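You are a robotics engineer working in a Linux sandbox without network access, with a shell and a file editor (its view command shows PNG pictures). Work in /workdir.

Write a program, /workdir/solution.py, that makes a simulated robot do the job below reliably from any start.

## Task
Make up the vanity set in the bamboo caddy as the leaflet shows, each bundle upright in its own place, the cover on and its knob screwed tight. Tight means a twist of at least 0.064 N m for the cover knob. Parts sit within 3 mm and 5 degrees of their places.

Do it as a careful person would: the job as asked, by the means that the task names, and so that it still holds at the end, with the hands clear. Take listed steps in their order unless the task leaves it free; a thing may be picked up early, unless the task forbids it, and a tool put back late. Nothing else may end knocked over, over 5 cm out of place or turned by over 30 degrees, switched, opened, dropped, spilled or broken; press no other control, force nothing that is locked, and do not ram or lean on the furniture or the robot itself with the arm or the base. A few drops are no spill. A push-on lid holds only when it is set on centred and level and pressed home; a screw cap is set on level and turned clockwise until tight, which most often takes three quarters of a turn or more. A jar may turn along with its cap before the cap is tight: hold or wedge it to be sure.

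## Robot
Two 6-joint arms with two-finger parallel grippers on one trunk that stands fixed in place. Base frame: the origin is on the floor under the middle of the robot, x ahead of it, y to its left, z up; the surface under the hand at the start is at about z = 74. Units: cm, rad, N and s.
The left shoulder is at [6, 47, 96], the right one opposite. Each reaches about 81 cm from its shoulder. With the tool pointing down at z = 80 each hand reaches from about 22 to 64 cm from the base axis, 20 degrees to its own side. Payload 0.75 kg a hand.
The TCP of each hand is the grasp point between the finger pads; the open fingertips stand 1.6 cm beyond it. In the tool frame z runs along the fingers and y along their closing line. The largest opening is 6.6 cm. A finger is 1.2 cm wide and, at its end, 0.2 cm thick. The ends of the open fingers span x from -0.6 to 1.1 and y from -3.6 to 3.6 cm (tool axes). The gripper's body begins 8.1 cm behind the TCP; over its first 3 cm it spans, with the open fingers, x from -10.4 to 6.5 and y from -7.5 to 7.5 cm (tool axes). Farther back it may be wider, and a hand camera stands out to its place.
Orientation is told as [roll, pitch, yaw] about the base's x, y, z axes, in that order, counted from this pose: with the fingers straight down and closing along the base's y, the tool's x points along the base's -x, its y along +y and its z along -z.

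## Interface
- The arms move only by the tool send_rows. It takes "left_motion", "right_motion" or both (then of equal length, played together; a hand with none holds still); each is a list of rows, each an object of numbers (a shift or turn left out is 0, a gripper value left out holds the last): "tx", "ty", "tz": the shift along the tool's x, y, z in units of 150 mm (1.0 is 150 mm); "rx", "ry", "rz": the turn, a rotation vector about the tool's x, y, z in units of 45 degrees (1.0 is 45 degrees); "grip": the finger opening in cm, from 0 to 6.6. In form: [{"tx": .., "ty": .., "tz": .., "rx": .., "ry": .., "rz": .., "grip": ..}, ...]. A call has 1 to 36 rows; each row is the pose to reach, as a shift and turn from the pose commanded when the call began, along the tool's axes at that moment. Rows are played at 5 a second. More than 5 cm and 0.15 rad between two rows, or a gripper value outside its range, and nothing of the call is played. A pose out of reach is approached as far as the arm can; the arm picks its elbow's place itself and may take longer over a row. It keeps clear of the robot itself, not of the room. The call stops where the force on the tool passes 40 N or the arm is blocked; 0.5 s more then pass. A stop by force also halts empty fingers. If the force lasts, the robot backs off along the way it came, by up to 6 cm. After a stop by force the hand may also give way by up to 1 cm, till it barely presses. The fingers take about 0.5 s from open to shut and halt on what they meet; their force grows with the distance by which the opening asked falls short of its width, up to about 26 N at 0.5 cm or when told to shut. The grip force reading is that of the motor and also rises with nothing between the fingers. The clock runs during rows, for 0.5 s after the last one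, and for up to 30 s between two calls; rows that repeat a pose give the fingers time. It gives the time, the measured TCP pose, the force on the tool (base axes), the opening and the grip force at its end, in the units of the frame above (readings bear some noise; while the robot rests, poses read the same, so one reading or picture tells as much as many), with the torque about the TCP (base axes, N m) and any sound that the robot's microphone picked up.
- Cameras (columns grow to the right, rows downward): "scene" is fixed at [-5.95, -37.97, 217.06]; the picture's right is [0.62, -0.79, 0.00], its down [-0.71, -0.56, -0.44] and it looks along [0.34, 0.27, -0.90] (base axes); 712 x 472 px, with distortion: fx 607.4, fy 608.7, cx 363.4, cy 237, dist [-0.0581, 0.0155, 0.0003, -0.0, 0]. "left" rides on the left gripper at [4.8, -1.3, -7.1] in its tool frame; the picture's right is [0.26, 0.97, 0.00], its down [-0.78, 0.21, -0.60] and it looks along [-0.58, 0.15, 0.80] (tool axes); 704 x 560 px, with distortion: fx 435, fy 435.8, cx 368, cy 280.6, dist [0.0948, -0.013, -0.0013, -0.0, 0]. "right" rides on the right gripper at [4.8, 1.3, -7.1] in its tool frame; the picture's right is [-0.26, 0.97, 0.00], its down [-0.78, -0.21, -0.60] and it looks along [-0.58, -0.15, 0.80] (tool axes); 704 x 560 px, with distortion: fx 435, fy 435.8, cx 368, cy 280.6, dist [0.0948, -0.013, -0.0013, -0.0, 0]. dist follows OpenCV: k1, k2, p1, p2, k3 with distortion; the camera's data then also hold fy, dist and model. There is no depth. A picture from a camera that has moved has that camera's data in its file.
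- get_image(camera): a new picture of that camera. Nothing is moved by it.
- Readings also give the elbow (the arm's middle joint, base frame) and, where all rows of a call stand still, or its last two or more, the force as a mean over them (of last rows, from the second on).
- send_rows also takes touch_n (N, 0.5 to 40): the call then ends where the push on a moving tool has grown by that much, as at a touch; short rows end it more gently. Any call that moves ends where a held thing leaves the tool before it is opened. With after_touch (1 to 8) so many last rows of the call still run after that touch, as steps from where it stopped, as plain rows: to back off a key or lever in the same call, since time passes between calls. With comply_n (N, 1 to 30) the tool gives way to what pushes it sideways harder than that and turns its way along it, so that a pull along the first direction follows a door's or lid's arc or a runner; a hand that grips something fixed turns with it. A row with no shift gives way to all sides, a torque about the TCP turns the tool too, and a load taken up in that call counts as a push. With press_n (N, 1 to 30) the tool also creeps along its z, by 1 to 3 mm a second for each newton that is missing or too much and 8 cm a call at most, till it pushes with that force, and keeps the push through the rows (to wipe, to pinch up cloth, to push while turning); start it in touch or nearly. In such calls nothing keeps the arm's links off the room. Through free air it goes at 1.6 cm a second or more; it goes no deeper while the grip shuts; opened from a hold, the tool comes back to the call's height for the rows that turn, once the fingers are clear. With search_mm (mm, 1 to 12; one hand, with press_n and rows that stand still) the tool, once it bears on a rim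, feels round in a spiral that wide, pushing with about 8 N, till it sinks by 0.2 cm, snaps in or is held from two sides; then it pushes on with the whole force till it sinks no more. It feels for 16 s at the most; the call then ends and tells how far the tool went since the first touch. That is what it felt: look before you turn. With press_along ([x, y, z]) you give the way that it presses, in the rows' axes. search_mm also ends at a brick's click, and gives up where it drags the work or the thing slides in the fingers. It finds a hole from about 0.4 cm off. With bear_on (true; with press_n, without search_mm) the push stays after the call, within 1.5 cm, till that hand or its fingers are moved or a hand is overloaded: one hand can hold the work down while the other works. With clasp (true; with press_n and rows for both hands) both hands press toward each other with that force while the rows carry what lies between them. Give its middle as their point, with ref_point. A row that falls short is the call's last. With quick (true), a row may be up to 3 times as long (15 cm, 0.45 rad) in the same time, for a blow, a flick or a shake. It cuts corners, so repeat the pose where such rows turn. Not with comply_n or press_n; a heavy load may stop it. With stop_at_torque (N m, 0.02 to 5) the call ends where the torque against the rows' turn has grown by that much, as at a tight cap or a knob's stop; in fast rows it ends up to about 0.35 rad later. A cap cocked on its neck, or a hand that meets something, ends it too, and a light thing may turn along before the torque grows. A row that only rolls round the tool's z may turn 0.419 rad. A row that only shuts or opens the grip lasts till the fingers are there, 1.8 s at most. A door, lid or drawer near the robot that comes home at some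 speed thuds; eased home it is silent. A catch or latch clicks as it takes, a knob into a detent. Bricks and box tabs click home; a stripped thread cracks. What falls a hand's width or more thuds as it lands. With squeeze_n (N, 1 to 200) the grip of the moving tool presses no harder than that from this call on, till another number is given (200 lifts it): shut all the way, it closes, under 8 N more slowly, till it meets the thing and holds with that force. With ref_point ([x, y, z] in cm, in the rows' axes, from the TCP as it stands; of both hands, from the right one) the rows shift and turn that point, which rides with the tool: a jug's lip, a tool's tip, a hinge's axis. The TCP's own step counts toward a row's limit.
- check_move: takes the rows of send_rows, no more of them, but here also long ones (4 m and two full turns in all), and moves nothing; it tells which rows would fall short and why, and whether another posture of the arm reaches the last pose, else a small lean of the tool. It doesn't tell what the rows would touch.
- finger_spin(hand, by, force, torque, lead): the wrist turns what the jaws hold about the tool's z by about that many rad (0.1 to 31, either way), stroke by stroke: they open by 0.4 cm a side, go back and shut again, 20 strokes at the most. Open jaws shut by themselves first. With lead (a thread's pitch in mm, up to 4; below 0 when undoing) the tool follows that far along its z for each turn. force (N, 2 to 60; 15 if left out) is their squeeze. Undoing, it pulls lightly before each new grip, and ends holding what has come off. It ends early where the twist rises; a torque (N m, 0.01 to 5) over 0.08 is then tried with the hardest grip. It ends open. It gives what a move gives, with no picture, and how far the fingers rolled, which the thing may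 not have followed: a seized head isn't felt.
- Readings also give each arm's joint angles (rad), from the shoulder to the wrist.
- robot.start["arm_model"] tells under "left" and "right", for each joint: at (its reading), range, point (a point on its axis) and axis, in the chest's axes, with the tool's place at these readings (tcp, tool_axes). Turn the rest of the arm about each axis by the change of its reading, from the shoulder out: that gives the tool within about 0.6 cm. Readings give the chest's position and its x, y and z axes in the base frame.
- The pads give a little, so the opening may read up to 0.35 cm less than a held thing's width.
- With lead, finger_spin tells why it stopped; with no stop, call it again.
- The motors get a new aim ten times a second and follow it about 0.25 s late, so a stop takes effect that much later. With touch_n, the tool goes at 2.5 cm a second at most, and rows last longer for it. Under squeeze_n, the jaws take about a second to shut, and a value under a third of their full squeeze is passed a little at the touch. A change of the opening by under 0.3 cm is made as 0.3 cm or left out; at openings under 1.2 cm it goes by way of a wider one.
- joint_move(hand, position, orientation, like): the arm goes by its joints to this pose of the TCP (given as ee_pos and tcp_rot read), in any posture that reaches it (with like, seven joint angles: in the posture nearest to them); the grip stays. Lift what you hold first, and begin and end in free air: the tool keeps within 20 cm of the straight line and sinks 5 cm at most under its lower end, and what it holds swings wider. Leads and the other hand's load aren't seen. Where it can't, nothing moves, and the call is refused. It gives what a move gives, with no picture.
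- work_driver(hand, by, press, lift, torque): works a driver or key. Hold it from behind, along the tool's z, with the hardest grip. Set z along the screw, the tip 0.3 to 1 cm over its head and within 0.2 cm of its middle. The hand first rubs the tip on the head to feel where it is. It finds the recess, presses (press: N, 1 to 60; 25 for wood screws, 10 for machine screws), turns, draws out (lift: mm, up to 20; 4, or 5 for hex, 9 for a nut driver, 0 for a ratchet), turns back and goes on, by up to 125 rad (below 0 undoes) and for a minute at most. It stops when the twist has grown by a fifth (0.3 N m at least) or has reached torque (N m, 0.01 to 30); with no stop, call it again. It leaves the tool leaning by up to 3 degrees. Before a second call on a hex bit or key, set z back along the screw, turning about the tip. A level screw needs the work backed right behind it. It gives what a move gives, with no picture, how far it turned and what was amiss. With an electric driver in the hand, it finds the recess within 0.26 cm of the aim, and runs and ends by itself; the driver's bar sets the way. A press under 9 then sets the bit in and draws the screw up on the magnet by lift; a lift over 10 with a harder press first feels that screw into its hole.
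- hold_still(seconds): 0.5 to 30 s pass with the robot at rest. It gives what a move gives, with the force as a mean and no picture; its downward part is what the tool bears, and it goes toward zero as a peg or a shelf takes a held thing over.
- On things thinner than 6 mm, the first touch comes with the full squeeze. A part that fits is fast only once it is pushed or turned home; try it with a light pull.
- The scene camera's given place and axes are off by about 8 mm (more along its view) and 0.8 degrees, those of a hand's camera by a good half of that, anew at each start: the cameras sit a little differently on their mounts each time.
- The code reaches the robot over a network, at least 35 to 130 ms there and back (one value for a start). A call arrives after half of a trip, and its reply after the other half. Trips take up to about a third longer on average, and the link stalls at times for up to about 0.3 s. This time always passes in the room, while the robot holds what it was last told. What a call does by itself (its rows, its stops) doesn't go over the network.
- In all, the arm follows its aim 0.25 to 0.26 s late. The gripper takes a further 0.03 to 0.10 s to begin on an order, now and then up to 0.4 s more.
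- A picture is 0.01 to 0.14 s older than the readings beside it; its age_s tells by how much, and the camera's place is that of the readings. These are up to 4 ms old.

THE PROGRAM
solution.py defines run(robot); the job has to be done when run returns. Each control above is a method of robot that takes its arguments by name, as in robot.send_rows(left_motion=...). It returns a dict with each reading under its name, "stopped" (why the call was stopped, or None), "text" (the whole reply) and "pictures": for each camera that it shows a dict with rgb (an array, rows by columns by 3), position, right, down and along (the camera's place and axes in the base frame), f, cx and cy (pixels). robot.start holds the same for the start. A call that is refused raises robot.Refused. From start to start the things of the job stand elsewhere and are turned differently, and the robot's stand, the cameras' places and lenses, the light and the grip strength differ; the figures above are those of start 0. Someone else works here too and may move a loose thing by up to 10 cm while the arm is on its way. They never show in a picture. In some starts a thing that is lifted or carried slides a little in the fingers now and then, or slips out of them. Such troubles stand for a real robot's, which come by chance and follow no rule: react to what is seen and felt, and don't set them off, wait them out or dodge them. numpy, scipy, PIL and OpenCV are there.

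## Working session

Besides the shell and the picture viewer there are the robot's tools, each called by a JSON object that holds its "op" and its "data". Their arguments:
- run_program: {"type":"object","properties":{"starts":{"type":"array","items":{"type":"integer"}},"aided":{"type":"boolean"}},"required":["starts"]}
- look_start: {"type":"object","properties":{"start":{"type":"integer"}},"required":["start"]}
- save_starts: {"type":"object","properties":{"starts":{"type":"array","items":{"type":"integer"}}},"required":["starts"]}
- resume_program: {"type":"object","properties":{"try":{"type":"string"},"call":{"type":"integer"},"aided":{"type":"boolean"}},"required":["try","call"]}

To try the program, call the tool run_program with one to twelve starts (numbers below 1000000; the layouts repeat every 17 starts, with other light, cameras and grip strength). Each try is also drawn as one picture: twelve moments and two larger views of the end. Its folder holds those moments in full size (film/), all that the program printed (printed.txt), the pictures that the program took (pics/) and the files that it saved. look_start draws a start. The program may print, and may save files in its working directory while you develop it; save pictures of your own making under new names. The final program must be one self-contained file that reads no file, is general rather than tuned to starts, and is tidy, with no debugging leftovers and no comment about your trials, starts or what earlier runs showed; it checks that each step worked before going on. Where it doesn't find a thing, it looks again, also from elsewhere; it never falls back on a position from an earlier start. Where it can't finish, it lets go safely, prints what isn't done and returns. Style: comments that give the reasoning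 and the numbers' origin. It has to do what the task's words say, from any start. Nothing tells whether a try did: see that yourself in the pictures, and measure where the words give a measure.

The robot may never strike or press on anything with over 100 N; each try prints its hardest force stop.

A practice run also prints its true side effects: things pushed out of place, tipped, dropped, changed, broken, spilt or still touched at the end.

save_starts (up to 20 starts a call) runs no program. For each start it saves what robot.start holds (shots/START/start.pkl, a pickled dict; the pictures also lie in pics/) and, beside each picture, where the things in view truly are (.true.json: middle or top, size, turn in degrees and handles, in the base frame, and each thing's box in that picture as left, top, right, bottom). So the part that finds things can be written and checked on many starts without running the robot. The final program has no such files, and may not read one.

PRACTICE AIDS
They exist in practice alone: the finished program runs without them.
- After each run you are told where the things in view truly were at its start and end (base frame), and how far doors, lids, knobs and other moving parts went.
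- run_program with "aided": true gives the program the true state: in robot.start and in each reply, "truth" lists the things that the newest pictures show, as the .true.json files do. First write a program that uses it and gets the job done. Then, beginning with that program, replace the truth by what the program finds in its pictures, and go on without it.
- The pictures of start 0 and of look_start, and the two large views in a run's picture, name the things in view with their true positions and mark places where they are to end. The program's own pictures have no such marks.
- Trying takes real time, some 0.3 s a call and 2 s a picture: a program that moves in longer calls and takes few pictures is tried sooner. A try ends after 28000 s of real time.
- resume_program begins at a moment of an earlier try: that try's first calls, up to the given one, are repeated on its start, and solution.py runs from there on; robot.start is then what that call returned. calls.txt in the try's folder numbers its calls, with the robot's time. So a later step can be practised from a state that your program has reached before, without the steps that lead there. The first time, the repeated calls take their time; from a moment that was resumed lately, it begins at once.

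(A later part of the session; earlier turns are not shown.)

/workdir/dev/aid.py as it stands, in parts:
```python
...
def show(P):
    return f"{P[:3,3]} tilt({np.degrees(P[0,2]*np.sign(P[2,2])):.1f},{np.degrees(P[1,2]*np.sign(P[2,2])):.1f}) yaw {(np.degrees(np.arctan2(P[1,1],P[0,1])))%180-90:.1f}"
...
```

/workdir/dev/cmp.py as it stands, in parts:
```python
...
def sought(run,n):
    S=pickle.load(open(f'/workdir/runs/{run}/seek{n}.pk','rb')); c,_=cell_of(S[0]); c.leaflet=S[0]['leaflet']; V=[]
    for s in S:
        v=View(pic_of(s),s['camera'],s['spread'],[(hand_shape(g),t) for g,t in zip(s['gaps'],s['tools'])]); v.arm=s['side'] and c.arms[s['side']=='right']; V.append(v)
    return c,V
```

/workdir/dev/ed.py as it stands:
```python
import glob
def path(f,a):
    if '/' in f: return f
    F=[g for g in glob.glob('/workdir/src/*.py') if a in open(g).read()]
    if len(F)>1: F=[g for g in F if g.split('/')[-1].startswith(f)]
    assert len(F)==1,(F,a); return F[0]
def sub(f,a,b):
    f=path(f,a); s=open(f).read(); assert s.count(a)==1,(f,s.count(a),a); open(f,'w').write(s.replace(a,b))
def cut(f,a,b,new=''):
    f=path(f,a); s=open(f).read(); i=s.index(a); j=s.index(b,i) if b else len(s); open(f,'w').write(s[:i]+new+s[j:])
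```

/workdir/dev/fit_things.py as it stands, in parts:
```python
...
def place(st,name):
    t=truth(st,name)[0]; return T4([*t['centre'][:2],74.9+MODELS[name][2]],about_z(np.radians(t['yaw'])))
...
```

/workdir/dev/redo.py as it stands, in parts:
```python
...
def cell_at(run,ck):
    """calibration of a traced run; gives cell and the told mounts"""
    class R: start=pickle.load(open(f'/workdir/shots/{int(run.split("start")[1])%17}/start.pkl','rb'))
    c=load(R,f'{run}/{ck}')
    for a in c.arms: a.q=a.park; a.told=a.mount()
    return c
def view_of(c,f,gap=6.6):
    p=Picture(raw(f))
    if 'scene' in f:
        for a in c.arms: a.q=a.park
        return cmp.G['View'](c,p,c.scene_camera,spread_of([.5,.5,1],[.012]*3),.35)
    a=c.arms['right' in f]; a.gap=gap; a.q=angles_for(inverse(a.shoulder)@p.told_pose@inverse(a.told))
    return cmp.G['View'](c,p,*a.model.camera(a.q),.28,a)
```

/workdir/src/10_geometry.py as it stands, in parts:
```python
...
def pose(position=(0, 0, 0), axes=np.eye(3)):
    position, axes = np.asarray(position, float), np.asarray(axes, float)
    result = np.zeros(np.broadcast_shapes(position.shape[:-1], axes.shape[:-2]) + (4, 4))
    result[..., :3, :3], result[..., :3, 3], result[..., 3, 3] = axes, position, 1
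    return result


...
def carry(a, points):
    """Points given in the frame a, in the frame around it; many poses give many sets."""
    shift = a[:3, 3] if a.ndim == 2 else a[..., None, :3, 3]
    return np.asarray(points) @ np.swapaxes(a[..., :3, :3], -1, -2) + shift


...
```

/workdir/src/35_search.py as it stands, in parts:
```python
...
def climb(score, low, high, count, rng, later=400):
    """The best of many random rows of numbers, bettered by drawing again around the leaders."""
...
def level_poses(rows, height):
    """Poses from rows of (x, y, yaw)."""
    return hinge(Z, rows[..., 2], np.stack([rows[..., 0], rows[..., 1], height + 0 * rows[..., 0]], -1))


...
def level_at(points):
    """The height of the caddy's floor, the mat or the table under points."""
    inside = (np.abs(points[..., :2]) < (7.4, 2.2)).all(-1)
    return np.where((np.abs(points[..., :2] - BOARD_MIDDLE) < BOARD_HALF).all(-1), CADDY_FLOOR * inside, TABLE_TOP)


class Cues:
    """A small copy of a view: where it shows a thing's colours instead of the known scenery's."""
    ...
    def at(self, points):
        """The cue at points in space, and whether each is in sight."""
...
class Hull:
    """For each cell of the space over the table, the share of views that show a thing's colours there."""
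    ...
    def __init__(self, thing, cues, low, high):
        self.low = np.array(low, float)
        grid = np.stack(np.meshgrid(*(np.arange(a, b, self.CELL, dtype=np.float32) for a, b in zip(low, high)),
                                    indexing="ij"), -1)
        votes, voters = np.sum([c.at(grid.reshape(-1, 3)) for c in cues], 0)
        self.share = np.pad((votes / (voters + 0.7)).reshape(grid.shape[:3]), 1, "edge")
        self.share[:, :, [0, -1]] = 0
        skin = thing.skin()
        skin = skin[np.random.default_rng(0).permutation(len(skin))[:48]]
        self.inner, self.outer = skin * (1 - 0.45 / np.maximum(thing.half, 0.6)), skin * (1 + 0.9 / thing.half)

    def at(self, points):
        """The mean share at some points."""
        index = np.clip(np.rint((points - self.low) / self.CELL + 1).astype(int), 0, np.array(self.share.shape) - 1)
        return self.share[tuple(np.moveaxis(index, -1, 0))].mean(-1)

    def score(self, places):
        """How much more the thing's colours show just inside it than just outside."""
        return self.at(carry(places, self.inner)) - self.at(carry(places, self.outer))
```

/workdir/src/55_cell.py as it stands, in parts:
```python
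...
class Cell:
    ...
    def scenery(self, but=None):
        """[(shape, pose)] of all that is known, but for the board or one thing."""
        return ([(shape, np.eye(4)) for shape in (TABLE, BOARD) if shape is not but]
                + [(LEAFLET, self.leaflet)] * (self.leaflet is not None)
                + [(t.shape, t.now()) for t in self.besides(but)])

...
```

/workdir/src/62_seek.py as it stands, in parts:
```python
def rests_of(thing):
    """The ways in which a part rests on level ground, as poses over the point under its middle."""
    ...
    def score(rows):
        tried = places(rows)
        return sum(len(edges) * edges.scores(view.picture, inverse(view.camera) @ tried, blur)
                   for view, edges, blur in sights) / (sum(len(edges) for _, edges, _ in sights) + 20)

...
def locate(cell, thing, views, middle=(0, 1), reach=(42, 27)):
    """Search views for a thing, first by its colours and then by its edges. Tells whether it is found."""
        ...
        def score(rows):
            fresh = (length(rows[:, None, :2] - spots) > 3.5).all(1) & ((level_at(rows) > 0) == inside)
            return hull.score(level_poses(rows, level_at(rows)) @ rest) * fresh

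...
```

```bash
cd /workdir && cat dev/redo.py dev/hooks.py dev/cov.py dev/trace.py dev/aid.py; cat dev/f2.sh; nproc; free -g
```

```text
import sys,time,re,os; sys.path.insert(0,'/workdir/dev')
from cmp import *
import cmp
def raw(f):
    j=json.load(open(f[:-3]+'json')); j['rgb']=cv2.imread(f)[...,::-1]; return j
def cell_at(run,ck):
    """calibration of a traced run; gives cell and the told mounts"""
    class R: start=pickle.load(open(f'/workdir/shots/{int(run.split("start")[1])%17}/start.pkl','rb'))
    c=load(R,f'{run}/{ck}')
    for a in c.arms: a.q=a.park; a.told=a.mount()
    return c
def view_of(c,f,gap=6.6):
    p=Picture(raw(f))
    if 'scene' in f:
        for a in c.arms: a.q=a.park
        return cmp.G['View'](c,p,c.scene_camera,spread_of([.5,.5,1],[.012]*3),.35)
    a=c.arms['right' in f]; a.gap=gap; a.q=angles_for(inverse(a.shoulder)@p.told_pose@inverse(a.told))
    return cmp.G['View'](c,p,*a.model.camera(a.q),.28,a)
import glob
def source(hooked=True):
    s=''.join(open(f).read() for f in sorted(glob.glob('/workdir/src/*.py')))
    for a,b in [("        self.support, self.count, self.merit = good.mean()","        self.good, self.found = good, edges; self.support, self.count, self.merit = good.mean()"),
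                ("        best = max(sightings, key","        self.all_fits = sightings; best = self.last_fit = max(sightings, key"),
                ("\n    thing.place = found\n","\n    thing.place, thing.merit = found, best\n")]*hooked:
        assert s.count(a)==1,a
        s=s.replace(a,b)
    return s
"""cov.py part of seeds : cover search on the stored surveys"""
import sys,time,re,os; sys.path.insert(0,'/workdir/dev')
from cmp import *
k,K,N=map(int,sys.argv[1:4])
runs=sorted(os.path.basename(d) for d in glob.glob('/workdir/runs/05[014]*'))
for run in runs[k::K]:
    L=open(f'/workdir/runs/{run}/log.txt').read(); n=int(re.search(r'== locate cover #(\d+)',L)[1])
    st=int(run.split('start')[1])%17; T=[u for u in json.load(open(f'/workdir/shots/{st}/pics/000_scene.true.json'))['things'] if 'clear' in u['name']][0]
    P=true_base(st)@hinge(Z,np.radians(T['yaw']),np.array(T['centre'])-(0,0,.5))
    c,V=sought(run,n); out=[]
    for s in range(N*(4 if '170054' in run else 1)):
        c.rng=np.random.default_rng(s); c.cover.place=c.cover.last=None
        r=locate(c,c.cover,V); Q=c.cover.place
        e=r and (length(Q[:3,3]-P[:3,3]),np.degrees(np.arccos(min(1,Q[2,2]))))
        out.append('LOST' if not r else '.' if e[0]<.45 and abs(e[1]-T['tilt'])<4 else '(%.1f %.0f m%.2f)'%(*e,c.cover.merit))
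    print(run,*out,flush=True)
CAD=(45.7,-6.6,-94); RESUME=None; MAXREC=12; SCREW=True; R=[0]
def traced():
    G=globals(); k=[0]; fit0=Cell.fit; send0=Arm.send; print0=print
    def fit(c,t,vs,spread,*a):
        P=t.now(); H=t.held; ok=fit0(c,t,vs,spread,*a); f=c.last_fit; k[0]+=1; nm=f'v{k[0]:03d}'; c.shots=[]
        for i,v in enumerate(vs): overlay(v,[v.board,f.fits[i]],nm+'ab'[i]); keep(c,v,nm); c.shots[-1]['things'][t.name]=P; c.shots[-1].update(H=H,prior=spread,name=t.name)
        pickle.dump(c.shots,open(nm+'.pk','wb'))
        log(f'{nm} #{c.robot.n} {t.name[:5]} {"ok" if ok else "MISS"}{c.all_fits.index(f)}',*[f'B{v.board.support:.1f} T{g.count}/{g.support:.2f}' for v,g in zip(vs,f.fits)],*['S%.2f'%s for s in f.studs],f'd{length(f.twist[:3]):.2f}/{57*length(f.twist[3:]):.0f} {show(t.now())} |',true_of(c,t) if c.robot.truth else '')
        return ok
    def send(a,commands,*b,**kw):
        try: send0(a,commands,*b,**kw)
        finally:
            r=a.reply; log(f"     #{a.robot.n} {a.side[0]} n{len(commands)} q2 {a.q[2]:.2f} lag{((a.q-a.command)*1000).round().astype(int)} F{np.array(r[a.side+'_force']).round()} M{r[a.side+'_wrist_torque'][2]} gap {a.gap:.2f}",'' if not a.model else show(a.load.now()) if a.load else carry(a.tool,PAD),r['stopped'] or '')
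            walk(a)
    Cell.fit=fit; Arm.send=send
    def wrap(name,after=None):
        f=G[name]
        def g(c,*a,**kw):
            t=a[0] if a and isinstance(a[0],Thing) else None
            if name=='recover':
                R[0]+=1
                if R[0]>MAXREC: raise KeyboardInterrupt
            if name=='advance' and c.surveyed: save(c,f'at{c.robot.n}')
            if name=='screw_knob' and not SCREW: raise KeyboardInterrupt
            log('==',name,t.name if t else '',f'#{c.robot.n} t{c.robot.last["time"]:.0f}'); r=f(c,*a,**kw)
            if after: log('  ->',after(c,t,r,*a))
            return r
        G[name]=g
    def desc(c,t,m,*a):
        if m is None: return 'NONE'
        return f'{m.arm.side} {m.cost:.1f} w{m.grasp.width} '+' '.join(f"{np.degrees(np.arccos(-P[2,2])):.0f}{'u' if P[2,0]>0 else 'd'}" for P in (m.start@m.grasp.tool,m.end@m.grasp.tool))+(' goal' if m.final else ' stop '+show(m.end))
    def loc(c,t,r,_,views,*a):
        if not r or t.last is not None or t is c.cover:
            c.shots=[]; [keep(c,v,'seek') for v in views]; pickle.dump(c.shots,open(f'seek{c.robot.n}.pk','wb')); c.shots=[]
        return f'{t.merit:.2f} '+(show(t.place) if r else 'LOST')
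    for n in ('advance','take','put','seen_at_rest','recover','seek','insert_divider','insert_bundle','seat_cover','start_knob','set_down','inspect'): wrap(n)
    wrap('plan',desc); wrap('locate',loc); wrap('screw_knob',lambda c,*a:f'tight {c.tight}')
    wrap('best_stroke',lambda c,t,r:f'{r[0].side} lean {np.degrees(np.arccos(-r[1].tool[2,2])):.0f} span {np.degrees(r[3]-r[2]):.0f}')
    def say(*a): log('!!',*a); print0(*a)
    G['print']=say
CELL=[None]; WALK={}
def walk(a):
    c=CELL[0]; T=a.reply.get('truth') or []
    g=lambda nm:([t for t in T if nm in t['name']]+[None])[0]
    cad=g('caddy')
    if g('knob') and g('clear') and c.knob.bearer and not c.tight: log('     YAW',g('knob')['yaw'],(g('knob')['yaw']-g('clear')['yaw'])%360)
    if not cad or not hasattr(c,'tbase'): return
    out=[]; moved=False
    for t,nm in zip(c.bundles,('pink','blue','black')):
        u=g(nm)
        if not u: continue
        p=10*(carry(c.tbase,u['centre'])-carry(c.tbase,cad['centre'])-t.goal[:3,3])[:2]; tilt=min(u['tilt'],180-u['tilt'])
        if length(p)>9 or t.holder: WALK.pop(nm,None); continue
        o=WALK.setdefault(nm,(p,u['yaw']))
        if length(p-o[0])>1.3 or abs(u['yaw']-o[1])>2 or tilt>cad['tilt']+0.5: moved=True; WALK[nm]=(p,u['yaw'])
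        out.append(f"{nm[:3]} {p[0]:.0f},{p[1]:.0f}/{u['yaw']:.0f}"+'^'*int(min(tilt,5)))
    if moved or cad['tilt']>0.5: log(f'WALK #{a.robot.n} cad{cad["tilt"]} z{cad["centre"][2]}',*out,'cover',g('clear') and (g('clear')['centre'][2],g('clear')['tilt']))
    WALK['last']=out
run0=run
def run(robot):
    global Cell
    traced(); t0=time.time(); Cell0=Cell; spy=Spy(robot)
    if RESUME: spy.start.setdefault('pictures',{})['scene']=robot.get_image(camera='scene')['pictures']['scene']
    fresh=not RESUME and len(spy.start.get('pictures') or {})<3
    if fresh: spy.start['pictures']={k:robot.get_image(camera=k)['pictures'][k] for k in ('scene','left','right')}
    c=load(spy,RESUME) if RESUME else Cell(spy); c.shots=[]; Cell=lambda r:c; CELL[0]=c
    T=robot.start.get('truth')
    if fresh:
        T=robot.get_image(camera='scene').get('truth')
        for a in c.arms: a.anchor()
    if fresh: T=[dict(name='caddy',centre=CAD[:2],yaw=CAD[2])]
    if T and not RESUME: cad=[t for t in T if 'caddy' in t['name']][0]; c.tbase=inverse(hinge(Z,np.radians(cad['yaw']),[*cad['centre'][:2],74.9]))
    try: run0(spy)
    except KeyboardInterrupt: print("ABORT")
    print(WALK.get('last'))
    print(f'calls {spy.n} robot {spy.last["time"]:.0f}s real {time.time()-t0:.0f}s cpu {time.process_time():.0f}',{k:round(v) for k,v in spy.T.items()})
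import pickle, time
np.set_printoptions(linewidth=200,suppress=True,precision=2)
NAMES={'pink bundle':'pink','pad stack':'blue','black bundle':'black','cover':'clear','knob':'knob'}
def overlay(view,fits,name,s=1):
    pic=view.picture; im=(255*(pic.rgb/255.)**.8).astype(np.uint8)
    for f in fits:
        if f is None or not f.count: continue
        for p,g in zip((f.found.pixels+.5)*pic.focal/f.picture.focal-.5,f.good):
            x,y=np.round(p).astype(int); im[y:y+2,x:x+2]=(0,255,0) if g else (255,0,0)
    cv2.imwrite(name+'.jpg',im[...,::-1])
def keep(c,view,tag):
    c.shots.append(dict(tag=tag,side=view.arm and view.arm.side,rgb=view.picture.rgb.astype(np.uint8),lens=(view.picture.focal,view.picture.centre,view.picture.dist),camera=view.camera,spread=view.spread,
       tools=[h[1] for h in view.hands],gaps=[a.gap for a in c.arms],leaflet=c.leaflet,held={t.name:t.holder and t.held for t in c.things},qs=[a.q for a in c.arms],mount=view.arm and view.arm.model.mount,things={t.name:t.now() for t in c.things}))
class Spy:
    """Wraps the robot: counts calls, keeps the last truth."""
    def __init__(s,robot,n=0): s.r=robot; s.T={}; s.n=n; s.start=robot.start; s.Refused=robot.Refused; s.truth=robot.start.get('truth'); s.last=robot.start
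    def __getattr__(s,k):
        f=getattr(s.r,k)
        def g(**kw):
            t0=time.time(); o=f(**kw); s.T[k]=s.T.get(k,0)+time.time()-t0; s.n+=1; s.last=o if 'time' in o else s.last
            if k=="get_image": s.truth=o.get("truth")
            else:
                for w in ('sound','heard','thud','click','crack'):
                    if w in o.get('text',''): log('   SOUND',[l for l in o['text'].splitlines() if w in l]); break
            return o
        return g
def save(c,name):
    d=dict(n=c.robot.n,capped=bool(c.knob.bearer),tight=c.tight,base=c.base,tbase=getattr(c,'tbase',c.base),leaflet=c.leaflet,scene=c.scene_camera,arms=[dict(model=dict(a.model.__dict__),fr=dict(a.friction.__dict__),command=a.command) for a in c.arms],
        things=[dict(place=t.place,last=t.last,grasp=t.grasp and tuple(t.grasp),held=t.held,holder=t.holder and c.arms.index(t.holder)) for t in c.things])
    pickle.dump(d,open(name+'.ck','wb'))
def load(robot,path):
    d=pickle.load(open('/workdir/runs/'+path+'.ck','rb')); robot.n=d['n']; c=Cell(robot); c.base=d['base']; c.tbase=d.get('tbase',c.base); c.leaflet=d['leaflet']; c.scene_camera=d.get('scene'); c.surveyed=True; c.shots=[]
    for a,e in zip(c.arms,d['arms']):
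        a.model=Calibration(np.eye(4),np.eye(4)); a.model.__dict__.update(e['model']); a.friction.__dict__.update(e['fr'] if e['fr']['state'].ndim==1 else {}); a.command=e['command']
    for t,e in zip(c.things,d['things']):
        t.place,t.last,t.held,t.grasp=e['place'],e.get('last'),e['held'],e.get('grasp') and Grasp(*e['grasp']); t.holder=None if e['holder'] is None else c.arms[e['holder']]
        if t.holder: t.holder.load=t
    if d.get('capped'): c.tight=d['tight']; c.knob.bearer=c.cover; c.cover.cap=knob_shape(c.knob.held[2,3]); c.cover.grasps=[g for g in c.cover.grasps if not by_stud(g)]
    return c
def show(P):
    return f"{P[:3,3]} tilt({np.degrees(P[0,2]*np.sign(P[2,2])):.1f},{np.degrees(P[1,2]*np.sign(P[2,2])):.1f}) yaw {(np.degrees(np.arctan2(P[1,1],P[0,1])))%180-90:.1f}"
def true_of(c,t):
    T=[u for u in (c.robot.truth or []) if NAMES.get(t.name,'divider') in u['name']]
    if not T: return 'no truth'
    u=min(T,key=lambda u:length(carry(c.tbase,u['centre'])-t.now()[:3,3]))
    return f"true {carry(c.tbase,u['centre'])-(0,0,.5*(t is c.cover))} tilt {u['tilt']} yaw {u['yaw']+np.degrees(np.arctan2(c.tbase[1,0],c.tbase[0,0])):.0f}"
LOG=[None]
def log(*a):
    if LOG[0] is None: LOG[0]=open('log.txt','w')
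    LOG[0].write(' '.join(map(str,a))+'\n'); LOG[0].flush()
#!/bin/bash
# f2.sh MODE from to : two fake runs side by side
export OMP_NUM_THREADS=1 OPENBLAS_NUM_THREADS=1; cd /workdir
python3 dev/fake.py $1 $(seq $2 2 $3) > /tmp/a.txt 2>&1 & python3 dev/fake.py $1 $(seq $(($2+1)) 2 $3) > /tmp/b.txt 2>&1; wait; cat /tmp/a.txt /tmp/b.txt
2
               total        used        free      shared  buff/cache   available
Mem:               3           0           3           0           0           3
Swap:              0           0           0
```

```bash
cd /workdir && cat dev/fake.py; cat dev/slot2.py dev/slide.py; ls runs | tail -40
```

```text
"""Kinematic dry run with true vision: python3 dev/fake.py MODE seeds...   MODE: 0 plain, m moved, s slip"""
import os,sys,time,types,traceback; sys.path.insert(0,'/workdir/dev')
import cmp
from cmp import *
G=cmp.G
def fallen(t): R=rests_of(t); return R[2:]
class Fake:
    class Refused(Exception): pass
    def __init__(s,c,mode,rng):
        s.c=c; s.rng=rng; s.start=c.robot.start; s.T={t:t.place for t in c.things}; s.held={}; s.gap={a:6.6 for a in c.arms}; s.q={a:a.q for a in c.arms}
        s.n=0; s.time=0; s.turn=0; s.notes=[]; s.mode=mode; s.victim=c.things[rng.integers(2*(mode=='m'),7)]; s.count=rng.integers(3,45); s.hits={}
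        if mode=='c': s.mode='s'; s.victim=c.cover; s.count=rng.integers(3,25)
    def scatter(s,t,xy,r,rests):
        c=s.c; B=Blocks(FIXED_BLOCKS+[(s.T[u],u.half,u.is_round) for u in c.things if u is not t]+[(c.leaflet@pose((0,0,-3)),LEAFLET_HALF+(.5,1,3.3),False)])
        for i in range(2000):
            row=np.r_[xy+unit(s.rng.normal(size=2))*s.rng.uniform(r/2,r+i*.02),s.rng.uniform(0,6.3)]; P=level_poses(row,level_at(row))@rests[s.rng.integers(len(rests))]; K=carry(P,t.skin())
            if np.ptp(level_at(K))==0 and level_at(row)<=0 and B.distance(K+(0,0,.3)*(K[:,2:]<-.6)).min()>.15: s.T[t]=P; s.notes.append(f'{t.name[:5]}->{P[:3,3].round(1)} z{P[2,2]:.0f}'); return
    def send_rows(s,stop_at_torque=None,touch_n=None,squeeze_n=None,**kw):
        c=s.c; (k,rows),=kw.items(); a=c.arms[k[0]=='r']; P0=chain(a.command)[-1]; s.n+=1; s.time+=.6; stopped=None; prev=np.zeros(6)
        assert 1<=len(rows)<=36
        for r in rows:
            tw=np.array([r[k] for k in('tx','ty','tz','rx','ry','rz')])*np.repeat([15,np.pi/4],3); d=twist_between(nudge(P0,prev),nudge(P0,tw)); prev=tw
            assert length(d[:3])<5 and length(d[3:])<.15
            old=a.model.tool(s.q[a]); q=angles_for(nudge(P0,tw)); assert np.abs(q-s.q[a]).max()<.6,(q,s.q[a]); s.q[a]=q; tool=a.model.tool(q); s.time+=.2
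            if 'grip' in r:
                if r['grip']>0: 
                    s.gap[a]=r['grip']
                    if s.held.pop(a,[0])[0] is c.knob and s.turn<1e-6 and on_stud(c.knob,s.T[c.knob]): s.T[c.knob]=raised(c.knob.goal,.6)
                elif a not in s.held:
                    s.gap[a]=0.0
                    for t in c.things[::-1]:
                        p=carry(inverse(s.T[t])@tool,TIP)
                        if t is c.cover and length(p-STUD.middle)<.7: s.gap[a]=.5
                        elif (np.abs(p)<t.half+(.7,0,0)).all(): s.gap[a]=round(2*t.half[1]-.05,2)
                        else: continue
                        s.held[a]=t,inverse(tool)@s.T[t]; break
            t=None
            if a in s.held:
                t,H=s.held[a]
                if t is c.knob and not t.holder:
                    s.turn-=turn_of(tool[:3,:3]@old[:3,:3].T)[2]/2/np.pi; s.T[t]=raised(t.goal,max(0,.6-.1*s.turn))
                    if s.mode=='j' and s.turn>(2,5.7)[s.count%2]: s.mode=''; b=c.bundles[s.count%3]; s.T[b]=shifted(b.goal,np.array([.2,.3,0])); s.notes.append('jolt%.1f'%s.turn)
                    if s.turn>6 and stop_at_torque: stopped='torque'; break
                else:
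                    if t is c.cover and s.turn>1: s.T[c.knob]=tool@H@inverse(s.T[t])@s.T[c.knob]
                    s.T[t]=tool@H
                if s.mode=='s' and t is s.victim:
                    s.count-=1
                    if s.count==-6: s.held.pop(a); s.gap[a]=0.0; s.scatter(t,s.T[t][:2,3],3,fallen(t) if t is c.cover else rests_of(t))
            if s.mode=='m' and length(tool[:3,3]-s.T[s.victim][:3,3])<16 and s.victim is [t for t in c.things if not in_place(c,t)][0]:
                s.mode=''; P=s.T[s.victim]; s.scatter(s.victim,P[:2,3],10,[min(rests_of(s.victim),key=lambda R:abs(R[2,2]-P[2,2]))])
            C,R=arm_balls(a,q,s.gap[a]); pts=[(C,R,.3),(carry(tool,finger_points(round(s.gap[a],1))),0,-.05)]+([(carry(s.T[t],t.skin()),0,-.45)] if t and not in_caddy(s.T[t]) and min(length(s.T[t][:2,3]-h) for h in np.array(HOLDERS))>.5 else [])
            B=Blocks(FIXED_BLOCKS+[MAT_BLOCK,(c.leaflet,LEAFLET_HALF,False)]+[(s.T[u],u.half-.1,u.is_round) for u in c.things if u is not t and (u.bearer or u) is not t])
            for i,(p,rad,lim) in enumerate(pts):
                d=B.distance(p,rad).min()
                if d<lim: key=('bulk','finger','load')[i]+'@'+s.phase; s.hits[key]=round(min(float(d),s.hits.get(key,9)),1)
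        q=s.q[a]*[a.sign,1,1,a.sign,1,a.sign]
        return {a.side+'_joint angles':np.insert(q,2,0),a.side+'_finger_gap':s.gap[a],'stopped':stopped,'text':''}
def nearest(c,t):
    F=c.robot; P=t.now() if t.now() is not None else t.last; T=F.T[t]
    if P is None: return T
    if t.is_round:
        if T[:3,2]@P[:3,2]<0 and t.kind!='knob': T=T@hinge(Y,np.pi)
        return pose(T[:3,3],swing(P[:3,2],T[:3,2])@P[:3,:3]) if T[:3,2]@P[:3,2]>-.9 else T
    return min(T@relabels_of(t),key=lambda Q:length(twist_between(P,Q)[3:]))
def fit(c,t,views,spread,*a):
    T=nearest(c,t); d=twist_between(t.now(),T)
    if length(d[:3])>1 or length(d[3:])>.3: return False
    if t.holder: t.held=inverse(t.holder.tool)@T
    else: t.place=T
    return types.SimpleNamespace(agreed=True,share=1)
def loc(c,t,*a): t.place=c.robot.T[t]; return True
take0=G['take']
def take(c,t,m):
    if t is c.cover: c.robot.notes.append(m.arm.side[0]+'%.0f,%.0f,%.1f/%.0f'%(*carry(m.grasp.tool,m.grasp.pad).round(2)+0,np.degrees(np.arccos(-(m.start@m.grasp.tool)[2,2]))))
    take0(c,t,m)
G['take']=take
route0=Cell.route
def route(c,a,q):
    p=route0(c,a,q)
    if p is not None and a.load and by_stud(a.load.grasp): c.robot.notes.append("glide%.1f"%((a.model.tool(p)@a.load.held)[:,2,3].max()-2.9))
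    if p is None and not a.load and os.environ.get('DBG'):
        print('q',a.q,q,show(a.tool),show(a.model.tool(q)),'cover',c.cover.place); B=c.blocks(None)
        for path in arches(a.q,q):
            r=np.array([*c.room(a,path,B)]); print('  ',r[:,0],r[:,-1],r.min(1),r.argmin(1),len(path))
        sys.exit()
    if p is None and a.load and os.environ.get('DBG'):
        print('q',a.q,q,show(a.load.now()),show(a.model.tool(q)@a.load.held)); B=c.blocks(a.load)
        for path in arches(a.q,q):
            r=np.array([*c.room(a,path,B),B.distance(carry(a.model.tool(path)@a.load.held,a.load.skin())).min(-1)]); print('  ',r[:,0],r[:,-1],r.min(1),r.argmin(1),len(path))
        sys.exit()
    return p
Cell.route=route
G['Fit']=lambda *a:types.SimpleNamespace(sight=lambda:[np.eye(4)]); Cell.look=lambda c,a:types.SimpleNamespace(arm=a,q=a.q,picture=None,camera=None,hands=[]); Cell.fit=fit; G['locate']=loc; G['survey']=None; Arm.STIFFNESS=Arm.STIFFNESS*1e6
def over(c):
    for a in c.arms: c.park(a)
    return types.SimpleNamespace(arm=None)
G['overview']=over; Friction.lag=lambda s,q,d:0*q; Friction.learn=lambda *a:None
for n in ('take','put','recover','seek','screw_knob'):
    def wrap(f,n):
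        def g(c,*a,**k): c.robot.phase=n+':'+(a[0].name[:5] if a else ''); return f(c,*a,**k)
        return g
    G[n]=wrap(G[n],n)
for seed in map(int,sys.argv[2:]):
    G['Cell']=Cell; c=found(seed%17); t0=time.time()
    for a in c.arms: a.command=a.q.copy()
    F=c.robot=Fake(c,sys.argv[1],np.random.default_rng(seed))
    for a in c.arms: a.robot=F
    G['Cell']=lambda r:c; said=[]; G['print']=lambda *a:said.append(str(a[0]))
    try: run(F)
    except Exception: said.append(''.join(traceback.format_exc().splitlines(True)[-7:]))
    import itertools
    print(seed,*F.notes,'|','; '.join(k.replace('The vanity set is made up.','OK')+(f' x{n}' if (n:=len(list(g)))>1 else '') for k,g in itertools.groupby(said))[:900],F.hits or '',f'[{F.time:.0f}s {time.time()-t0:.0f}s]',flush=True)
import re,glob,sys
import numpy as np
np.set_printoptions(precision=2,suppress=True,linewidth=200)
tot=[]
for f in sorted(sum((glob.glob(f'runs/{p}*/log.txt') for p in sys.argv[1:]),[])):
    for blk in re.split(r'\n(?===)',open(f).read()):
        if not blk.startswith('== insert_divider'): continue
        rows=[]; slide=[]
        for l in blk.splitlines():
            m=re.search(r'#(\d+) (\w) n(\d+) .*F\[(.*?)\].*gap \S+ \[([^\]]*)\] tilt\(([^,]*),([^)]*)\) yaw (\S+)',l)
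            if m:
                p=np.array(m[5].split(),float); a=-np.radians(float(m[7]))
                rows.append(dict(k=int(m[1]),arm=m[2],n=int(m[3]),x=abs(p[0])*np.sign(p[0])-2.5*np.sign(p[0])-3.3*np.radians(float(m[6])),near=p[1]-2.15/np.cos(a)+(p[2]-3.98)*np.tan(a),far=p[2]-3.3*np.cos(a)+2.15*np.sin(a),lean=-float(m[7]),yaw=float(m[8]),F=float(m[4].split()[2])))
            m=re.search(r'^v.* ok.* d([\d.]+)/(\d+) \[([^\]]*)\]',l)
            if m and float(m[3].split()[2])<7.3: slide.append(float(m[1]))
        i=[j for j,r in enumerate(rows) if j and rows[j-1]['lean']>9.5 and 5.5<r['lean']<8.6]
        if not i: print(f,'no steer',blk.splitlines()[-1]); continue
        i=i[0]; r,s=rows[i],rows[i+1]; sw=sum(q['n']==14 for q in rows[i+1:]); sw0=sum(q['n']==14 and q['lean']>9.5 and q['far']<5 for q in rows[2:i])
        tot.append((r['near'],s['near'],r['x'],s['x'],s['yaw'],r['far'],s['far'],sw,sw0,sum(slide)))
        if sw or sw0 or sum(slide)>.45: print(f[5:-8],r['arm'],r['k'],np.array(tot[-1]),'JAM' if '!!' in blk else '')
tot=np.array(tot); print(len(tot)); g=(tot[:,7]==0)&(tot[:,9]<.45); print(g.sum(),tot[g].mean(0),tot[g].std(0),sep='\n')
import re,glob,sys
import numpy as np
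out={}
for f in sorted(sum((glob.glob(f'runs/{p}*/log.txt') for p in sys.argv[1:]),[])):
    prev=''
    for blk in re.split(r'\n(?===)',open(f).read()):
        if prev.startswith('== put'):
            a=re.search(r'gap \S+ \[([^\]]*)\] tilt',blk); b=re.search(r'\nv.*true \[(.*)\] tilt (\d+)',blk)
            if a and b:
                d=np.array(b[1].split(),float)-np.array(a[1].split(),float); t=int(b[2]); t=min(t,abs(90-t),180-t)
                if np.linalg.norm(d)>.5 or t>5: print(f[5:-8],blk.split('#')[0],d.round(1),t)
                out[f]=1
        prev=blk
print(len(out))
050_start170015
050_start170016
050_start170017
050_start170018
050_start170019
050_start170020
050_start170021
050_start170025
050_start170026
051_start170008
051_start170022
051_start170023
051_start170024
051_start170027
051_start170028
051_start170029
051_start170030
051_start170031
051_start170033
051_start170035
051_start170042
052_start170028
053_start170051
053_start170052
053_start170053
053_start170054
053_start170055
053_start170056
053_start170057
053_start170058
053_start170059
053_start170060
053_start170061
053_start170062
054_start170053
054_start170054
054_start170060
054_start170061
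055_start170054
056_start170054
```

```bash
cd /workdir && export OMP_NUM_THREADS=1 OPENBLAS_NUM_THREADS=1 && cat dev/cmp.py dev/t12.py dev/t13.py; diff -r src dev/bak/v053
```

```text
import sys,pickle,glob,json; import numpy as np
from hooks import source
G={}; exec(compile(source()+open('/workdir/dev/aid.py').read(),'src','exec'),G); globals().update(G)
class View:
    def __init__(s,*a): s.picture,s.camera,s.spread,s.hands=a
def pic_of(s):
    f,c,d=s['lens']; return Picture(dict(rgb=s['rgb'],f=f[0],fy=f[1],cx=c[0],cy=c[1],dist=d,right=[1,0,0],down=[0,1,0],along=[0,0,1],position=[0,0,0]))
def shots(run): return pickle.load(open(glob.glob(f'/workdir/runs/{run}*/shots.pkl')[0],'rb'))
def render(pic,cam,things):
    u,v=np.meshgrid(np.arange(pic.size[0]),np.arange(pic.size[1])); r=pic.rays(np.stack([u,v],-1).reshape(-1,2))@cam[:3,:3].T
    d,m,n,l,o=trace(things,cam[:3,3],r); return shade(m,n,l).reshape(*u.shape,3).astype(np.uint8)
def wire(im,pic,cam,shape,place,col=(255,0,0),k=1,o=(0,0),solids=None):
    for s in (solids or shape.solids):
        for a,b,*_ in s.edges:
            P=carry(inverse(cam)@place,np.linspace(s.points[a],s.points[b],16)); P=P[P[:,2]>1]
            if len(P)>1: cv2.polylines(im,[np.round(((pic.project(P)-o+.5)*k-.5)*16).astype(np.int32)],False,col,1,cv2.LINE_AA,4)
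def sheet(ims,cols,out='/tmp/s.png',scale=1):
    ims=[cv2.resize(np.clip(i,0,255).astype(np.uint8),None,fx=scale,fy=scale,interpolation=cv2.INTER_AREA) for i in ims]
    h=max(i.shape[0] for i in ims); w=max(i.shape[1] for i in ims); W=np.zeros((h*((len(ims)+cols-1)//cols),w*cols,3),np.uint8)
    for k,i in enumerate(ims): W[k//cols*h:k//cols*h+i.shape[0],k%cols*w:k%cols*w+i.shape[1]]=i if i.ndim==3 else i[...,None]
    cv2.imwrite(out,W[...,::-1])
def stretch(im,lo=2,hi=98):
    im=cv2.GaussianBlur(im.astype(np.float32),(0,0),.8); a,b=np.percentile(im,[lo,hi]); return np.clip((im-a)/(b-a)*255,0,255).astype(np.uint8)
class NoRobot:
    start=pickle.load(open('/workdir/shots/3/start.pkl','rb'))
def cell_of(s):
    c=Cell(NoRobot)
    for t,p in zip(c.things,s['things'].values()): t.place=p
    v=View(pic_of(s),s['camera'],s['spread'],[(hand_shape(g),t) for g,t in zip(s['gaps'],s['tools'])]); v.arm=None
    return c,v
def marks(v,fits):
    im=v.picture.rgb.copy()
    for f in fits:
        if f.count:
            for p,g in zip((f.found.pixels+.5)*v.picture.focal/f.picture.focal-.5,f.good): x,y=np.round(p).astype(int); im[y:y+2,x:x+2]=(0,255,0) if g else (255,0,0)
    return im
def true_base(st):
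    T=json.load(open(f'/workdir/shots/{st}/pics/000_scene.true.json'))['things']; cad=[t for t in T if 'caddy' in t['name']][0]
    return inverse(hinge(Z,np.radians(cad['yaw']),[*cad['centre'][:2],74.9]))
def surveyed(st):
    d=sorted(glob.glob(f'/workdir/runs/01[678]_start{st}/shots.pkl'))[-1]; S=pickle.load(open(d,'rb'))
    class R: start=pickle.load(open(f'/workdir/shots/{st}/start.pkl','rb'))
    c=load(R,d.split('runs/')[1].replace('shots.pkl','surveyed')); V=[]
    for s in S:
        v=View(pic_of(s),s['camera'],s['spread'],[(hand_shape(g),t) for g,t in zip(s['gaps'],s['tools'])]); v.arm=s['side'] and c.arms[s['side']=='right']; v.gaps=s['gaps']; V.append(v)
    T=json.load(open(f'/workdir/shots/{st}/pics/000_scene.true.json'))['things']; cad=[t for t in T if 'caddy' in t['name']][0]
    B=inverse(hinge(Z,np.radians(cad['yaw']),[*cad['centre'][:2],74.9])); truth={}; c.base=B
    for t in c.things[2:]:
        u=[u for u in T if NAMES[t.name] in u['name']][0]
        truth[t.name]=B@hinge(Z,np.radians(u['yaw']),np.array(u['centre'])-(0,0,.5*(t is c.cover)))@(hinge(X,np.radians(u['tilt'])) if t is c.cover else hinge(Y,np.radians(u['tilt'])))
    return c,V,truth
def found(st):
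    class R: start=pickle.load(open(f'/workdir/shots/{st}/start.pkl','rb'))
    d=sorted(glob.glob(f'/workdir/runs/01[678]_start{st}/shots.pkl'))[-1]
    c=load(R,d.split('runs/')[1].replace('shots.pkl','surveyed'))
    for t,p in zip(c.things,pickle.load(open(f'/workdir/shots/{st}/found.pkl','rb'))['places']): t.place=p
    for a in c.arms: a.q=a.park
    c.base=true_base(st)
    return c
def replay(run,nm):
    import types
    S=pickle.load(open(glob.glob(f'/workdir/runs/{run}/{nm}.pk')[0],'rb')); c,_=cell_of(S[0]); c.leaflet=S[0]['leaflet']; V=[]
    for s in S:
        v=View(pic_of(s),s['camera'],s['spread'],[(hand_shape(g),t) for g,t in zip(s['gaps'],s['tools'])]); v.arm=c.arms[s['side']=='right']; V.append(v)
    t=[t for t in c.things if t.name[:5]==s['name'][:5]][0]
    if s['held'][s['name']] is not None:
        tool=t.place@inverse(s['H']); t.held=s['H']; t.holder=v.arm; v.arm.model=types.SimpleNamespace(mount=s['mount'],tool=lambda q:tool)
    return c,t,V,s['prior']
def logged(run):
    import re
    for l in open(f'/workdir/runs/{run}/log.txt'):
        if re.match(r'v\d',l):
            m=re.search(r'true \[(.*)\] tilt (\d+)',l); yield l[:4],l.split()[2],m and np.array(m[1].split(),float),m and int(m[2])
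def sought(run,n):
    S=pickle.load(open(f'/workdir/runs/{run}/seek{n}.pk','rb')); c,_=cell_of(S[0]); c.leaflet=S[0]['leaflet']; V=[]
    for s in S:
        v=View(pic_of(s),s['camera'],s['spread'],[(hand_shape(g),t) for g,t in zip(s['gaps'],s['tools'])]); v.arm=s['side'] and c.arms[s['side']=='right']; V.append(v)
    return c,V
from redo import *
c=cell_at('054_start170054','at34'); c.cover.place=None
V=[]
for f in sorted(glob.glob('/workdir/runs/053_start170054/pics/*.png')):
    if 5<=int(os.path.basename(f)[:3])<=45:
        for a in c.arms: a.q=a.park
        V.append(view_of(c,f))
print([v.on_board for v in V])
m0=G['match']
def m(c,t,V,r,g):
    P=t.place; x=m0(c,t,V,r,g); print('   ',g,show(P),'->',show(t.place),round(x,2)); return x
G['match']=m
for s in range(1):
    c.rng=np.random.default_rng(s); c.cover.place=c.cover.last=None
    r=locate(c,c.cover,V); print(s,r and show(c.cover.place),c.cover.place[2,2].round(2),round(c.cover.merit,2))

c.cover.place=pose((0,10.5,2.9)); m(c,c.cover,V,(0.4, 0.4, 0.4, 0.12, 0.12, 0.1), 0.15); m(c,c.cover,V,(0.15, 0.15, 0.15, 0.04, 0.04, 0.04), 0.05)
from redo import *
c=cell_at('054_start170054','at34'); c.cover.place=None
V=[]
for f in sorted(glob.glob('/workdir/runs/053_start170054/pics/*.png')):
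    if 5<=int(os.path.basename(f)[:3])<=45:
        for a in c.arms: a.q=a.park
        V.append(view_of(c,f))
print([v.on_board for v in V])

P=pose((-.05,10.5,2.9)); ims=[]
cues=[Cues(v,c.scenery(c.cover),c.cover.shape) for v in V]
for v,q in zip(V,cues):
    if q.at(carry(P,c.cover.skin()))[1].mean()<.25: continue
    im=v.picture.rgb.astype(np.uint8).copy(); wire(im,v.picture,v.camera,c.cover.shape,P)
    cu=cv2.resize(q.cue*200+50*(q.depth>0),im.shape[1::-1]).astype(np.uint8); cu=np.dstack([cu]*3).copy(); wire(cu,v.picture,v.camera,c.cover.shape,P); ims+=[im,cu]
h=Hull(c.cover,cues,(-20,-5,-.7),(20,25,8.5)); print(h.score(P),[h.score(pose((x,10.5,2.9))).round(2) for x in range(-8,9,2)])
ims+=[cv2.resize(h.share[:,::-1,k].T*255,(700,530),interpolation=0) for k in (4,10)]
print(len(ims)); sheet(ims,4,scale=.48)
diff -r src/62_seek.py dev/bak/v053/62_seek.py
6,9c6,8
<     if thing.kind == "cover":  # upside down, it leans on its stud by 0.37 rad
<         return [upright, lying, upright @ hinge(X, np.pi / 2), hinge(X, np.pi + 0.37, (0, 0, 3.75))]
<     return {"divider": [lying], "bundle": [upright, lying],
<             "knob": [upright, lying, upright @ hinge(Y, np.pi)]}[thing.kind]
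---
>     # The cover's outline is the same with any side up; upside down it leans on its stud by 0.37 rad.
>     return {"divider": [lying], "bundle": [upright, lying], "cover": [upright, lying, hinge(X, 0.37, (0, 0, 3.75))],
>             "knob": [upright, lying, hinge(Y, np.pi, (0, 0, thing.half[2]))]}[thing.kind]
61,63c60,62
<         for up in (up, up * {"cover": (-1, -1, 1), "knob": 1}.get(thing.kind, -1)):  # its symmetry
<             axes = swing(place[:3, :3] @ up, UP) @ place[:3, :3]
<             options.append((place[2, :3] @ up, pose((*place[:2, 3], level_at(place[:3, 3]) + rest[2, 3]), axes)))
---
>         for sign in SIDES if thing.kind in ("bundle", "divider") else (1,):
>             axes = swing(sign * place[:3, :3] @ up, UP) @ place[:3, :3]
>             options.append((sign * place[2, :3] @ up, pose((*place[:2, 3], level_at(place[:3, 3]) + rest[2, 3]), axes)))
107,108c106
<         thing.last, thing.place = found, None  # worth a closer look
<         return False
---
>         thing.last, found = found, None  # worth a closer look
110,118c108,116
<     if thing is cell.cover and not in_caddy(found):
<         thing.place = found = side_up(cell, thing, views)
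<     # It rests level, unless it fits clearly better leaning on something.
<     thing.place = levelled(thing, homes)
<     shift = 0.5 + thing.half[1] * length(twist_between(found, thing.place)[3:])
<     match(cell, thing, views, (shift, shift, 0, 0, 0, 0.1), 0.15)
<     if match(cell, thing, views, (0.15, 0.15, 0, 0, 0, 0.04), 0.05) < best * (0.8 if thing is cell.cover else 0.9):
<         thing.place = found
<     return True
---
>     if found is not None:
>         # It rests level, unless it fits clearly better leaning on something.
>         thing.place = levelled(thing, homes)
>         match(cell, thing, views, (0.5, 0.5, 0, 0, 0, 0.1), 0.15)
>         if match(cell, thing, views, (0.15, 0.15, 0, 0, 0, 0.04), 0.05) < best * (0.8 if thing is cell.cover else 0.9):
>             thing.place = found
>         if thing is cell.cover and not in_caddy(thing.place):
>             thing.place = side_up(cell, thing, views)
>     return found is not None
```

```bash
cd /workdir && export OMP_NUM_THREADS=1 OPENBLAS_NUM_THREADS=1 && cat > dev/t14.py <<'E'
from redo import *
c=cell_at('054_start170054','at34'); c.cover.place=None
V=[]
for f in sorted(glob.glob('/workdir/runs/053_start170054/pics/*.png')):
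    if 5<=int(os.path.basename(f)[:3])<=45:
        for a in c.arms: a.q=a.park
        V.append(view_of(c,f))
P=pose((-.05,10.5,2.9))
cues=[Cues(v,c.scenery(c.cover),c.cover.shape) for v in V]
h=Hull(c.cover,cues,(-42,-26,-.7),(42,28,8.5))
t=c.cover
for name,sel in (('all',lambda s:s),('upper',lambda s:s[s[:,2]>0]),('top',lambda s:s[s[:,2]>2])):
    skin=sel(t.skin()); skin=skin[np.random.default_rng(0).permutation(len(skin))[:48]]
    for flat in (0,1):
        h.inner,h.outer=skin*(1-.45/t.half),skin*(1+.9/t.half)
        if flat: h.outer[:,2]=h.inner[:,2]
        out=[]
        for s in range(4):
            row,m=climb(lambda r:h.score(level_poses(r,level_at(r))@rests_of(t)[0]),(-42,-26,0),(42,28,6.28),12000,np.random.default_rng(s))
            out.append((row.round(1),round(float(m),2)))
        print(name,flat,h.score(P).round(2),*out)
E
cd dev && python3 t14.py
```

```text
all 0 0.15 (array([-0.3, 12.2,  3.1]), 0.23) (array([-1.3, 12.2,  3.1]), 0.24) (array([-0.3, 12.2,  3.1]), 0.24) (array([-0.4, 12.2,  3.1]), 0.24)
all 1 0.11 (array([ 0.2, 13.4,  6. ]), 0.17) (array([ 0.1, 13.2,  6. ]), 0.18) (array([-0.1, 13.1,  6. ]), 0.18) (array([-0.1, 13.2, -0.3]), 0.18)
upper 0 0.22 (array([-0.2, 10.5,  0. ]), 0.29) (array([-0.1, 10.5,  3.1]), 0.28) (array([-0.2, 10.5,  3.1]), 0.29) (array([-0.2, 10.4, -0. ]), 0.29)
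upper 1 0.29 (array([-0.3, 10.8,  6.3]), 0.32) (array([-0.2, 10.8,  0. ]), 0.32) (array([-0.3, 10.8,  6.3]), 0.32) (array([-0.4, 10.7,  0. ]), 0.32)
top 0 0.37 (array([ 0.1, 10.4,  3.2]), 0.49) (array([-0.2, 10.5,  3.1]), 0.49) (array([-0.2, 10.4,  3.1]), 0.48) (array([-0.3, 10.5,  6.3]), 0.49)
top 1 0.49 (array([-0.2, 10.7,  6.3]), 0.51) (array([ 0.3, 10.7,  0. ]), 0.5) (array([-0.2, 10.7,  3.1]), 0.5) (array([-0.2, 10.8,  3.1]), 0.51)
```

```bash
cd /workdir && export OMP_NUM_THREADS=1 OPENBLAS_NUM_THREADS=1 && python3 - <<'E'
import sys; sys.path.insert(0,'dev')
from ed import *
sub('35','''        skin = thing.skin()
        skin = skin[np.random.default_rng(0).permutation(len(skin))[:48]]
        self.inner, self.outer = skin * (1 - 0.45 / np.maximum(thing.half, 0.6)), skin * (1 + 0.9 / thing.half)
''','''        skin = np.random.default_rng(0).permutation(thing.skin())
        # In some lights only the top of the clear cover shows.
        skins = [skin[:48]] + [skin[skin[:, 2] > 2]] * (thing.kind == "cover")
        self.skins = [(s * (1 - 0.45 / np.maximum(thing.half, 0.6)), s * (1 + 0.9 / thing.half)) for s in skins]
''')
sub('35','''        return self.at(carry(places, self.inner)) - self.at(carry(places, self.outer))''',
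'''        return np.max([self.at(carry(places, inner)) - self.at(carry(places, outer)) for inner, outer in self.skins], 0)''')
E
cd dev; (python3 t11.py > /tmp/a.txt 2>&1 &) ; time python3 cov.py 0 2 2; cat /tmp/a.txt
```

```text
050_start170012 . .
050_start170014 . .
050_start170016 . .
050_start170018 . .
050_start170020 . .
050_start170025 . .
051_start170008 . .
051_start170023 . .
051_start170027 . .
051_start170029 . .
051_start170031 . .
051_start170035 . .
054_start170053 . .
054_start170060 . .
[np.True_, np.True_, np.True_, np.True_, np.True_, np.True_, np.True_, np.True_, np.True_, np.True_, np.True_, np.True_, np.True_, np.True_, np.True_]
0 [-0.01 10.41  2.9 ] tilt(0.0,-0.0) yaw 0.1 1.0 0.43
1 [-0.01 10.41  2.9 ] tilt(-0.0,0.0) yaw 0.1 1.0 0.36
2 [-0.01 10.41  2.9 ] tilt(-0.0,0.0) yaw 0.1 1.0 0.42
3 [-0.07 10.41  2.9 ] tilt(0.0,-0.0) yaw 0.1 1.0 0.43
4 [-0.01 10.41  2.9 ] tilt(0.0,-0.0) yaw 0.1 1.0 0.37
5 [-0.01 10.42  2.9 ] tilt(0.0,0.0) yaw 0.0 1.0 0.37
6 [-0.01 10.41  2.9 ] tilt(0.0,-0.0) yaw 0.1 1.0 0.38
7 [-0.01 10.42  2.9 ] tilt(0.0,0.0) yaw 0.0 1.0 0.37
real	4m31.669s
user	4m29.596s
sys	0m0.838s
```

```bash
cd /workdir && export OMP_NUM_THREADS=1 OPENBLAS_NUM_THREADS=1 && ls runs/048_start170004/seek*; grep -n -A1 "== locate cover" runs/048_start170004/log.txt; grep "cover.*true" runs/048_start170004/log.txt | cut -c1-200 | tail -30; (cd dev; python3 cov.py 1 2 2 > /tmp/b.txt 2>&1 &)
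```

```text
runs/048_start170004/seek37.pk
runs/048_start170004/seek46.pk
runs/048_start170004/seek56.pk
runs/048_start170004/seek88.pk
runs/048_start170004/seek97.pk
32:== locate cover #37 t680
33-  -> 0.34 [-0.35 13.07  3.75] tilt(1.8,20.6) yaw -5.0
v027 #215 cover ok1 B0.8 T145/0.99 S0.51 d0.11/1 [-0.45 13.12  3.75] tilt(1.4,20.6) yaw -4.1 | true [-0.49 12.8   2.8 ] tilt 160 yaw -4
v028 #217 cover ok0 B0.8 T147/0.94 S0.51 d0.01/0 [-0.44 13.11  3.74] tilt(1.3,20.4) yaw -4.2 | true [-0.49 12.8   2.8 ] tilt 160 yaw -4
v029 #227 cover ok0 B0.8 T162/0.93 B0.8 T76/0.67 S0.39 S0.36 d0.25/2 [12.11 -7.66 10.15] tilt(28.9,49.4) yaw 59.7 | true [12.44 -7.25  9.7 ] tilt 88 yaw 228
v030 #232 cover ok1 B0.8 T166/0.56 B0.8 T62/0.52 S0.27 S0.38 d0.30/4 [11.9  -7.17  8.12] tilt(25.1,51.5) yaw 64.0 | true [12.32 -7.06  7.6 ] tilt 90 yaw 176
v031 #236 cover ok2 B0.8 T79/0.95 B0.8 T195/0.79 S0.26 S0.38 d0.34/1 [12.13 -7.41  8.11] tilt(28.1,49.9) yaw 60.6 | true [12.42 -7.05  7.6 ] tilt 90 yaw -61
v032 #239 cover ok0 B0.7 T183/0.49 S0.68 d0.03/0 [12.16 -7.4   8.11] tilt(28.2,49.9) yaw 60.5 | true [12.42 -7.05  7.6 ] tilt 90 yaw -61
v033 #241 cover ok0 B0.8 T183/0.46 S0.66 d0.04/0 [12.15 -7.45  8.12] tilt(28.2,49.9) yaw 60.5 | true [12.42 -7.05  7.6 ] tilt 90 yaw -61
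v034 #251 cover ok0 B0.7 T151/0.85 B0.9 T118/0.42 S0.53 S0.78 d0.58/1 [ 0.15 -0.19 11.57] tilt(-0.7,-0.8) yaw 0.1 | true [ 0.11 -0.19 11.6 ] tilt 0 yaw 0
v035 #255 cover ok1 B0.7 T143/0.90 B0.7 T116/0.66 S0.58 S0.55 d0.03/1 [-0.01 -0.12  7.84] tilt(0.7,-0.2) yaw -0.0 | true [ 0.01 -0.1   7.9 ] tilt 1 yaw 0
v036 #264 cover ok0 B0.7 T136/0.88 B0.5 T115/0.50 S0.52 S0.29 d0.01/0 [-0.02  0.03  6.11] tilt(-0.2,-0.0) yaw 0.3 | true [0.  0.  6.2] tilt 1 yaw 0
v037 #269 cover ok0 B0.7 T198/0.86 B0.6 T127/0.97 S0.40 S0.16 d0.07/1 [-0.09  0.04  6.09] tilt(-0.1,-0.7) yaw 0.0 | true [0.  0.  6.1] tilt 0 yaw 0
```

```bash
cd /workdir/dev && export OMP_NUM_THREADS=1 OPENBLAS_NUM_THREADS=1 && cat > t15.py <<'E'
from cmp import *
c,V=sought('048_start170004',37)
for s in range(5):
    c.rng=np.random.default_rng(s); c.cover.place=c.cover.last=None
    r=locate(c,c.cover,V); print(s,r and show(c.cover.place),c.cover.place[2,2].round(2),round(c.cover.merit,2))
E
python3 t15.py; cd ..; ls runs/055_start170054/pics runs/056_start170054/pics; cat runs/053_start170054/printed.txt; cat runs/053_start170060/printed.txt runs/053_start170061/printed.txt
```

```text
0 [-0.52 12.99  3.75] tilt(1.4,20.7) yaw -4.0 -0.93 0.48
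1 [-0.52 12.99  3.75] tilt(1.4,20.7) yaw -3.9 -0.93 0.45
2 [-0.52 12.99  3.75] tilt(1.4,20.7) yaw -4.0 -0.93 0.46
3 [-0.52 12.99  3.75] tilt(1.4,20.7) yaw -3.9 -0.93 0.47
4 [-0.52 12.99  3.75] tilt(1.4,20.7) yaw -4.0 -0.93 0.45
runs/055_start170054/pics:
349_scene.json
349_scene.png
350_left.json
350_left.png

runs/056_start170054/pics:
351_scene.json
351_scene.png
352_left.json
352_left.png
the fingers missed the cover
the cover does not go down
the cover does not go down
the cover does not go down
no arm can move the pink bundle as needed
no arm can move the pink bundle as needed
no arm can move the pink bundle as needed
no arm can move the pink bundle as needed
the pink bundle is not found
no arm can move the pink bundle as needed
the pink bundle is not found
no arm can move the pink bundle as needed
Not done: pink bundle, pad stack, black bundle, cover, knob.
the left divider catches
the left divider catches
the left divider catches
the left divider does not go down
the left divider does not go down
no arm can move the left divider as needed
no arm can move the left divider as needed
no arm can move the left divider as needed
no arm can move the left divider as needed
no arm can move the left divider as needed
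no arm can move the left divider as needed
Not done: left divider, right divider, pink bundle, pad stack, black bundle, cover, knob.
the left divider sticks in its slots
the left divider catches
the left divider catches
the left divider does not go down
the left divider does not go down
the right divider is not found
the right divider is not found
the right divider is not found
the right arm fell short
the right divider is not found
the right arm fell short
the right arm fell short
the right arm fell short
the right arm fell short
the right arm fell short
Not done: left divider, right divider, pink bundle, pad stack, black bundle, cover, knob.
```

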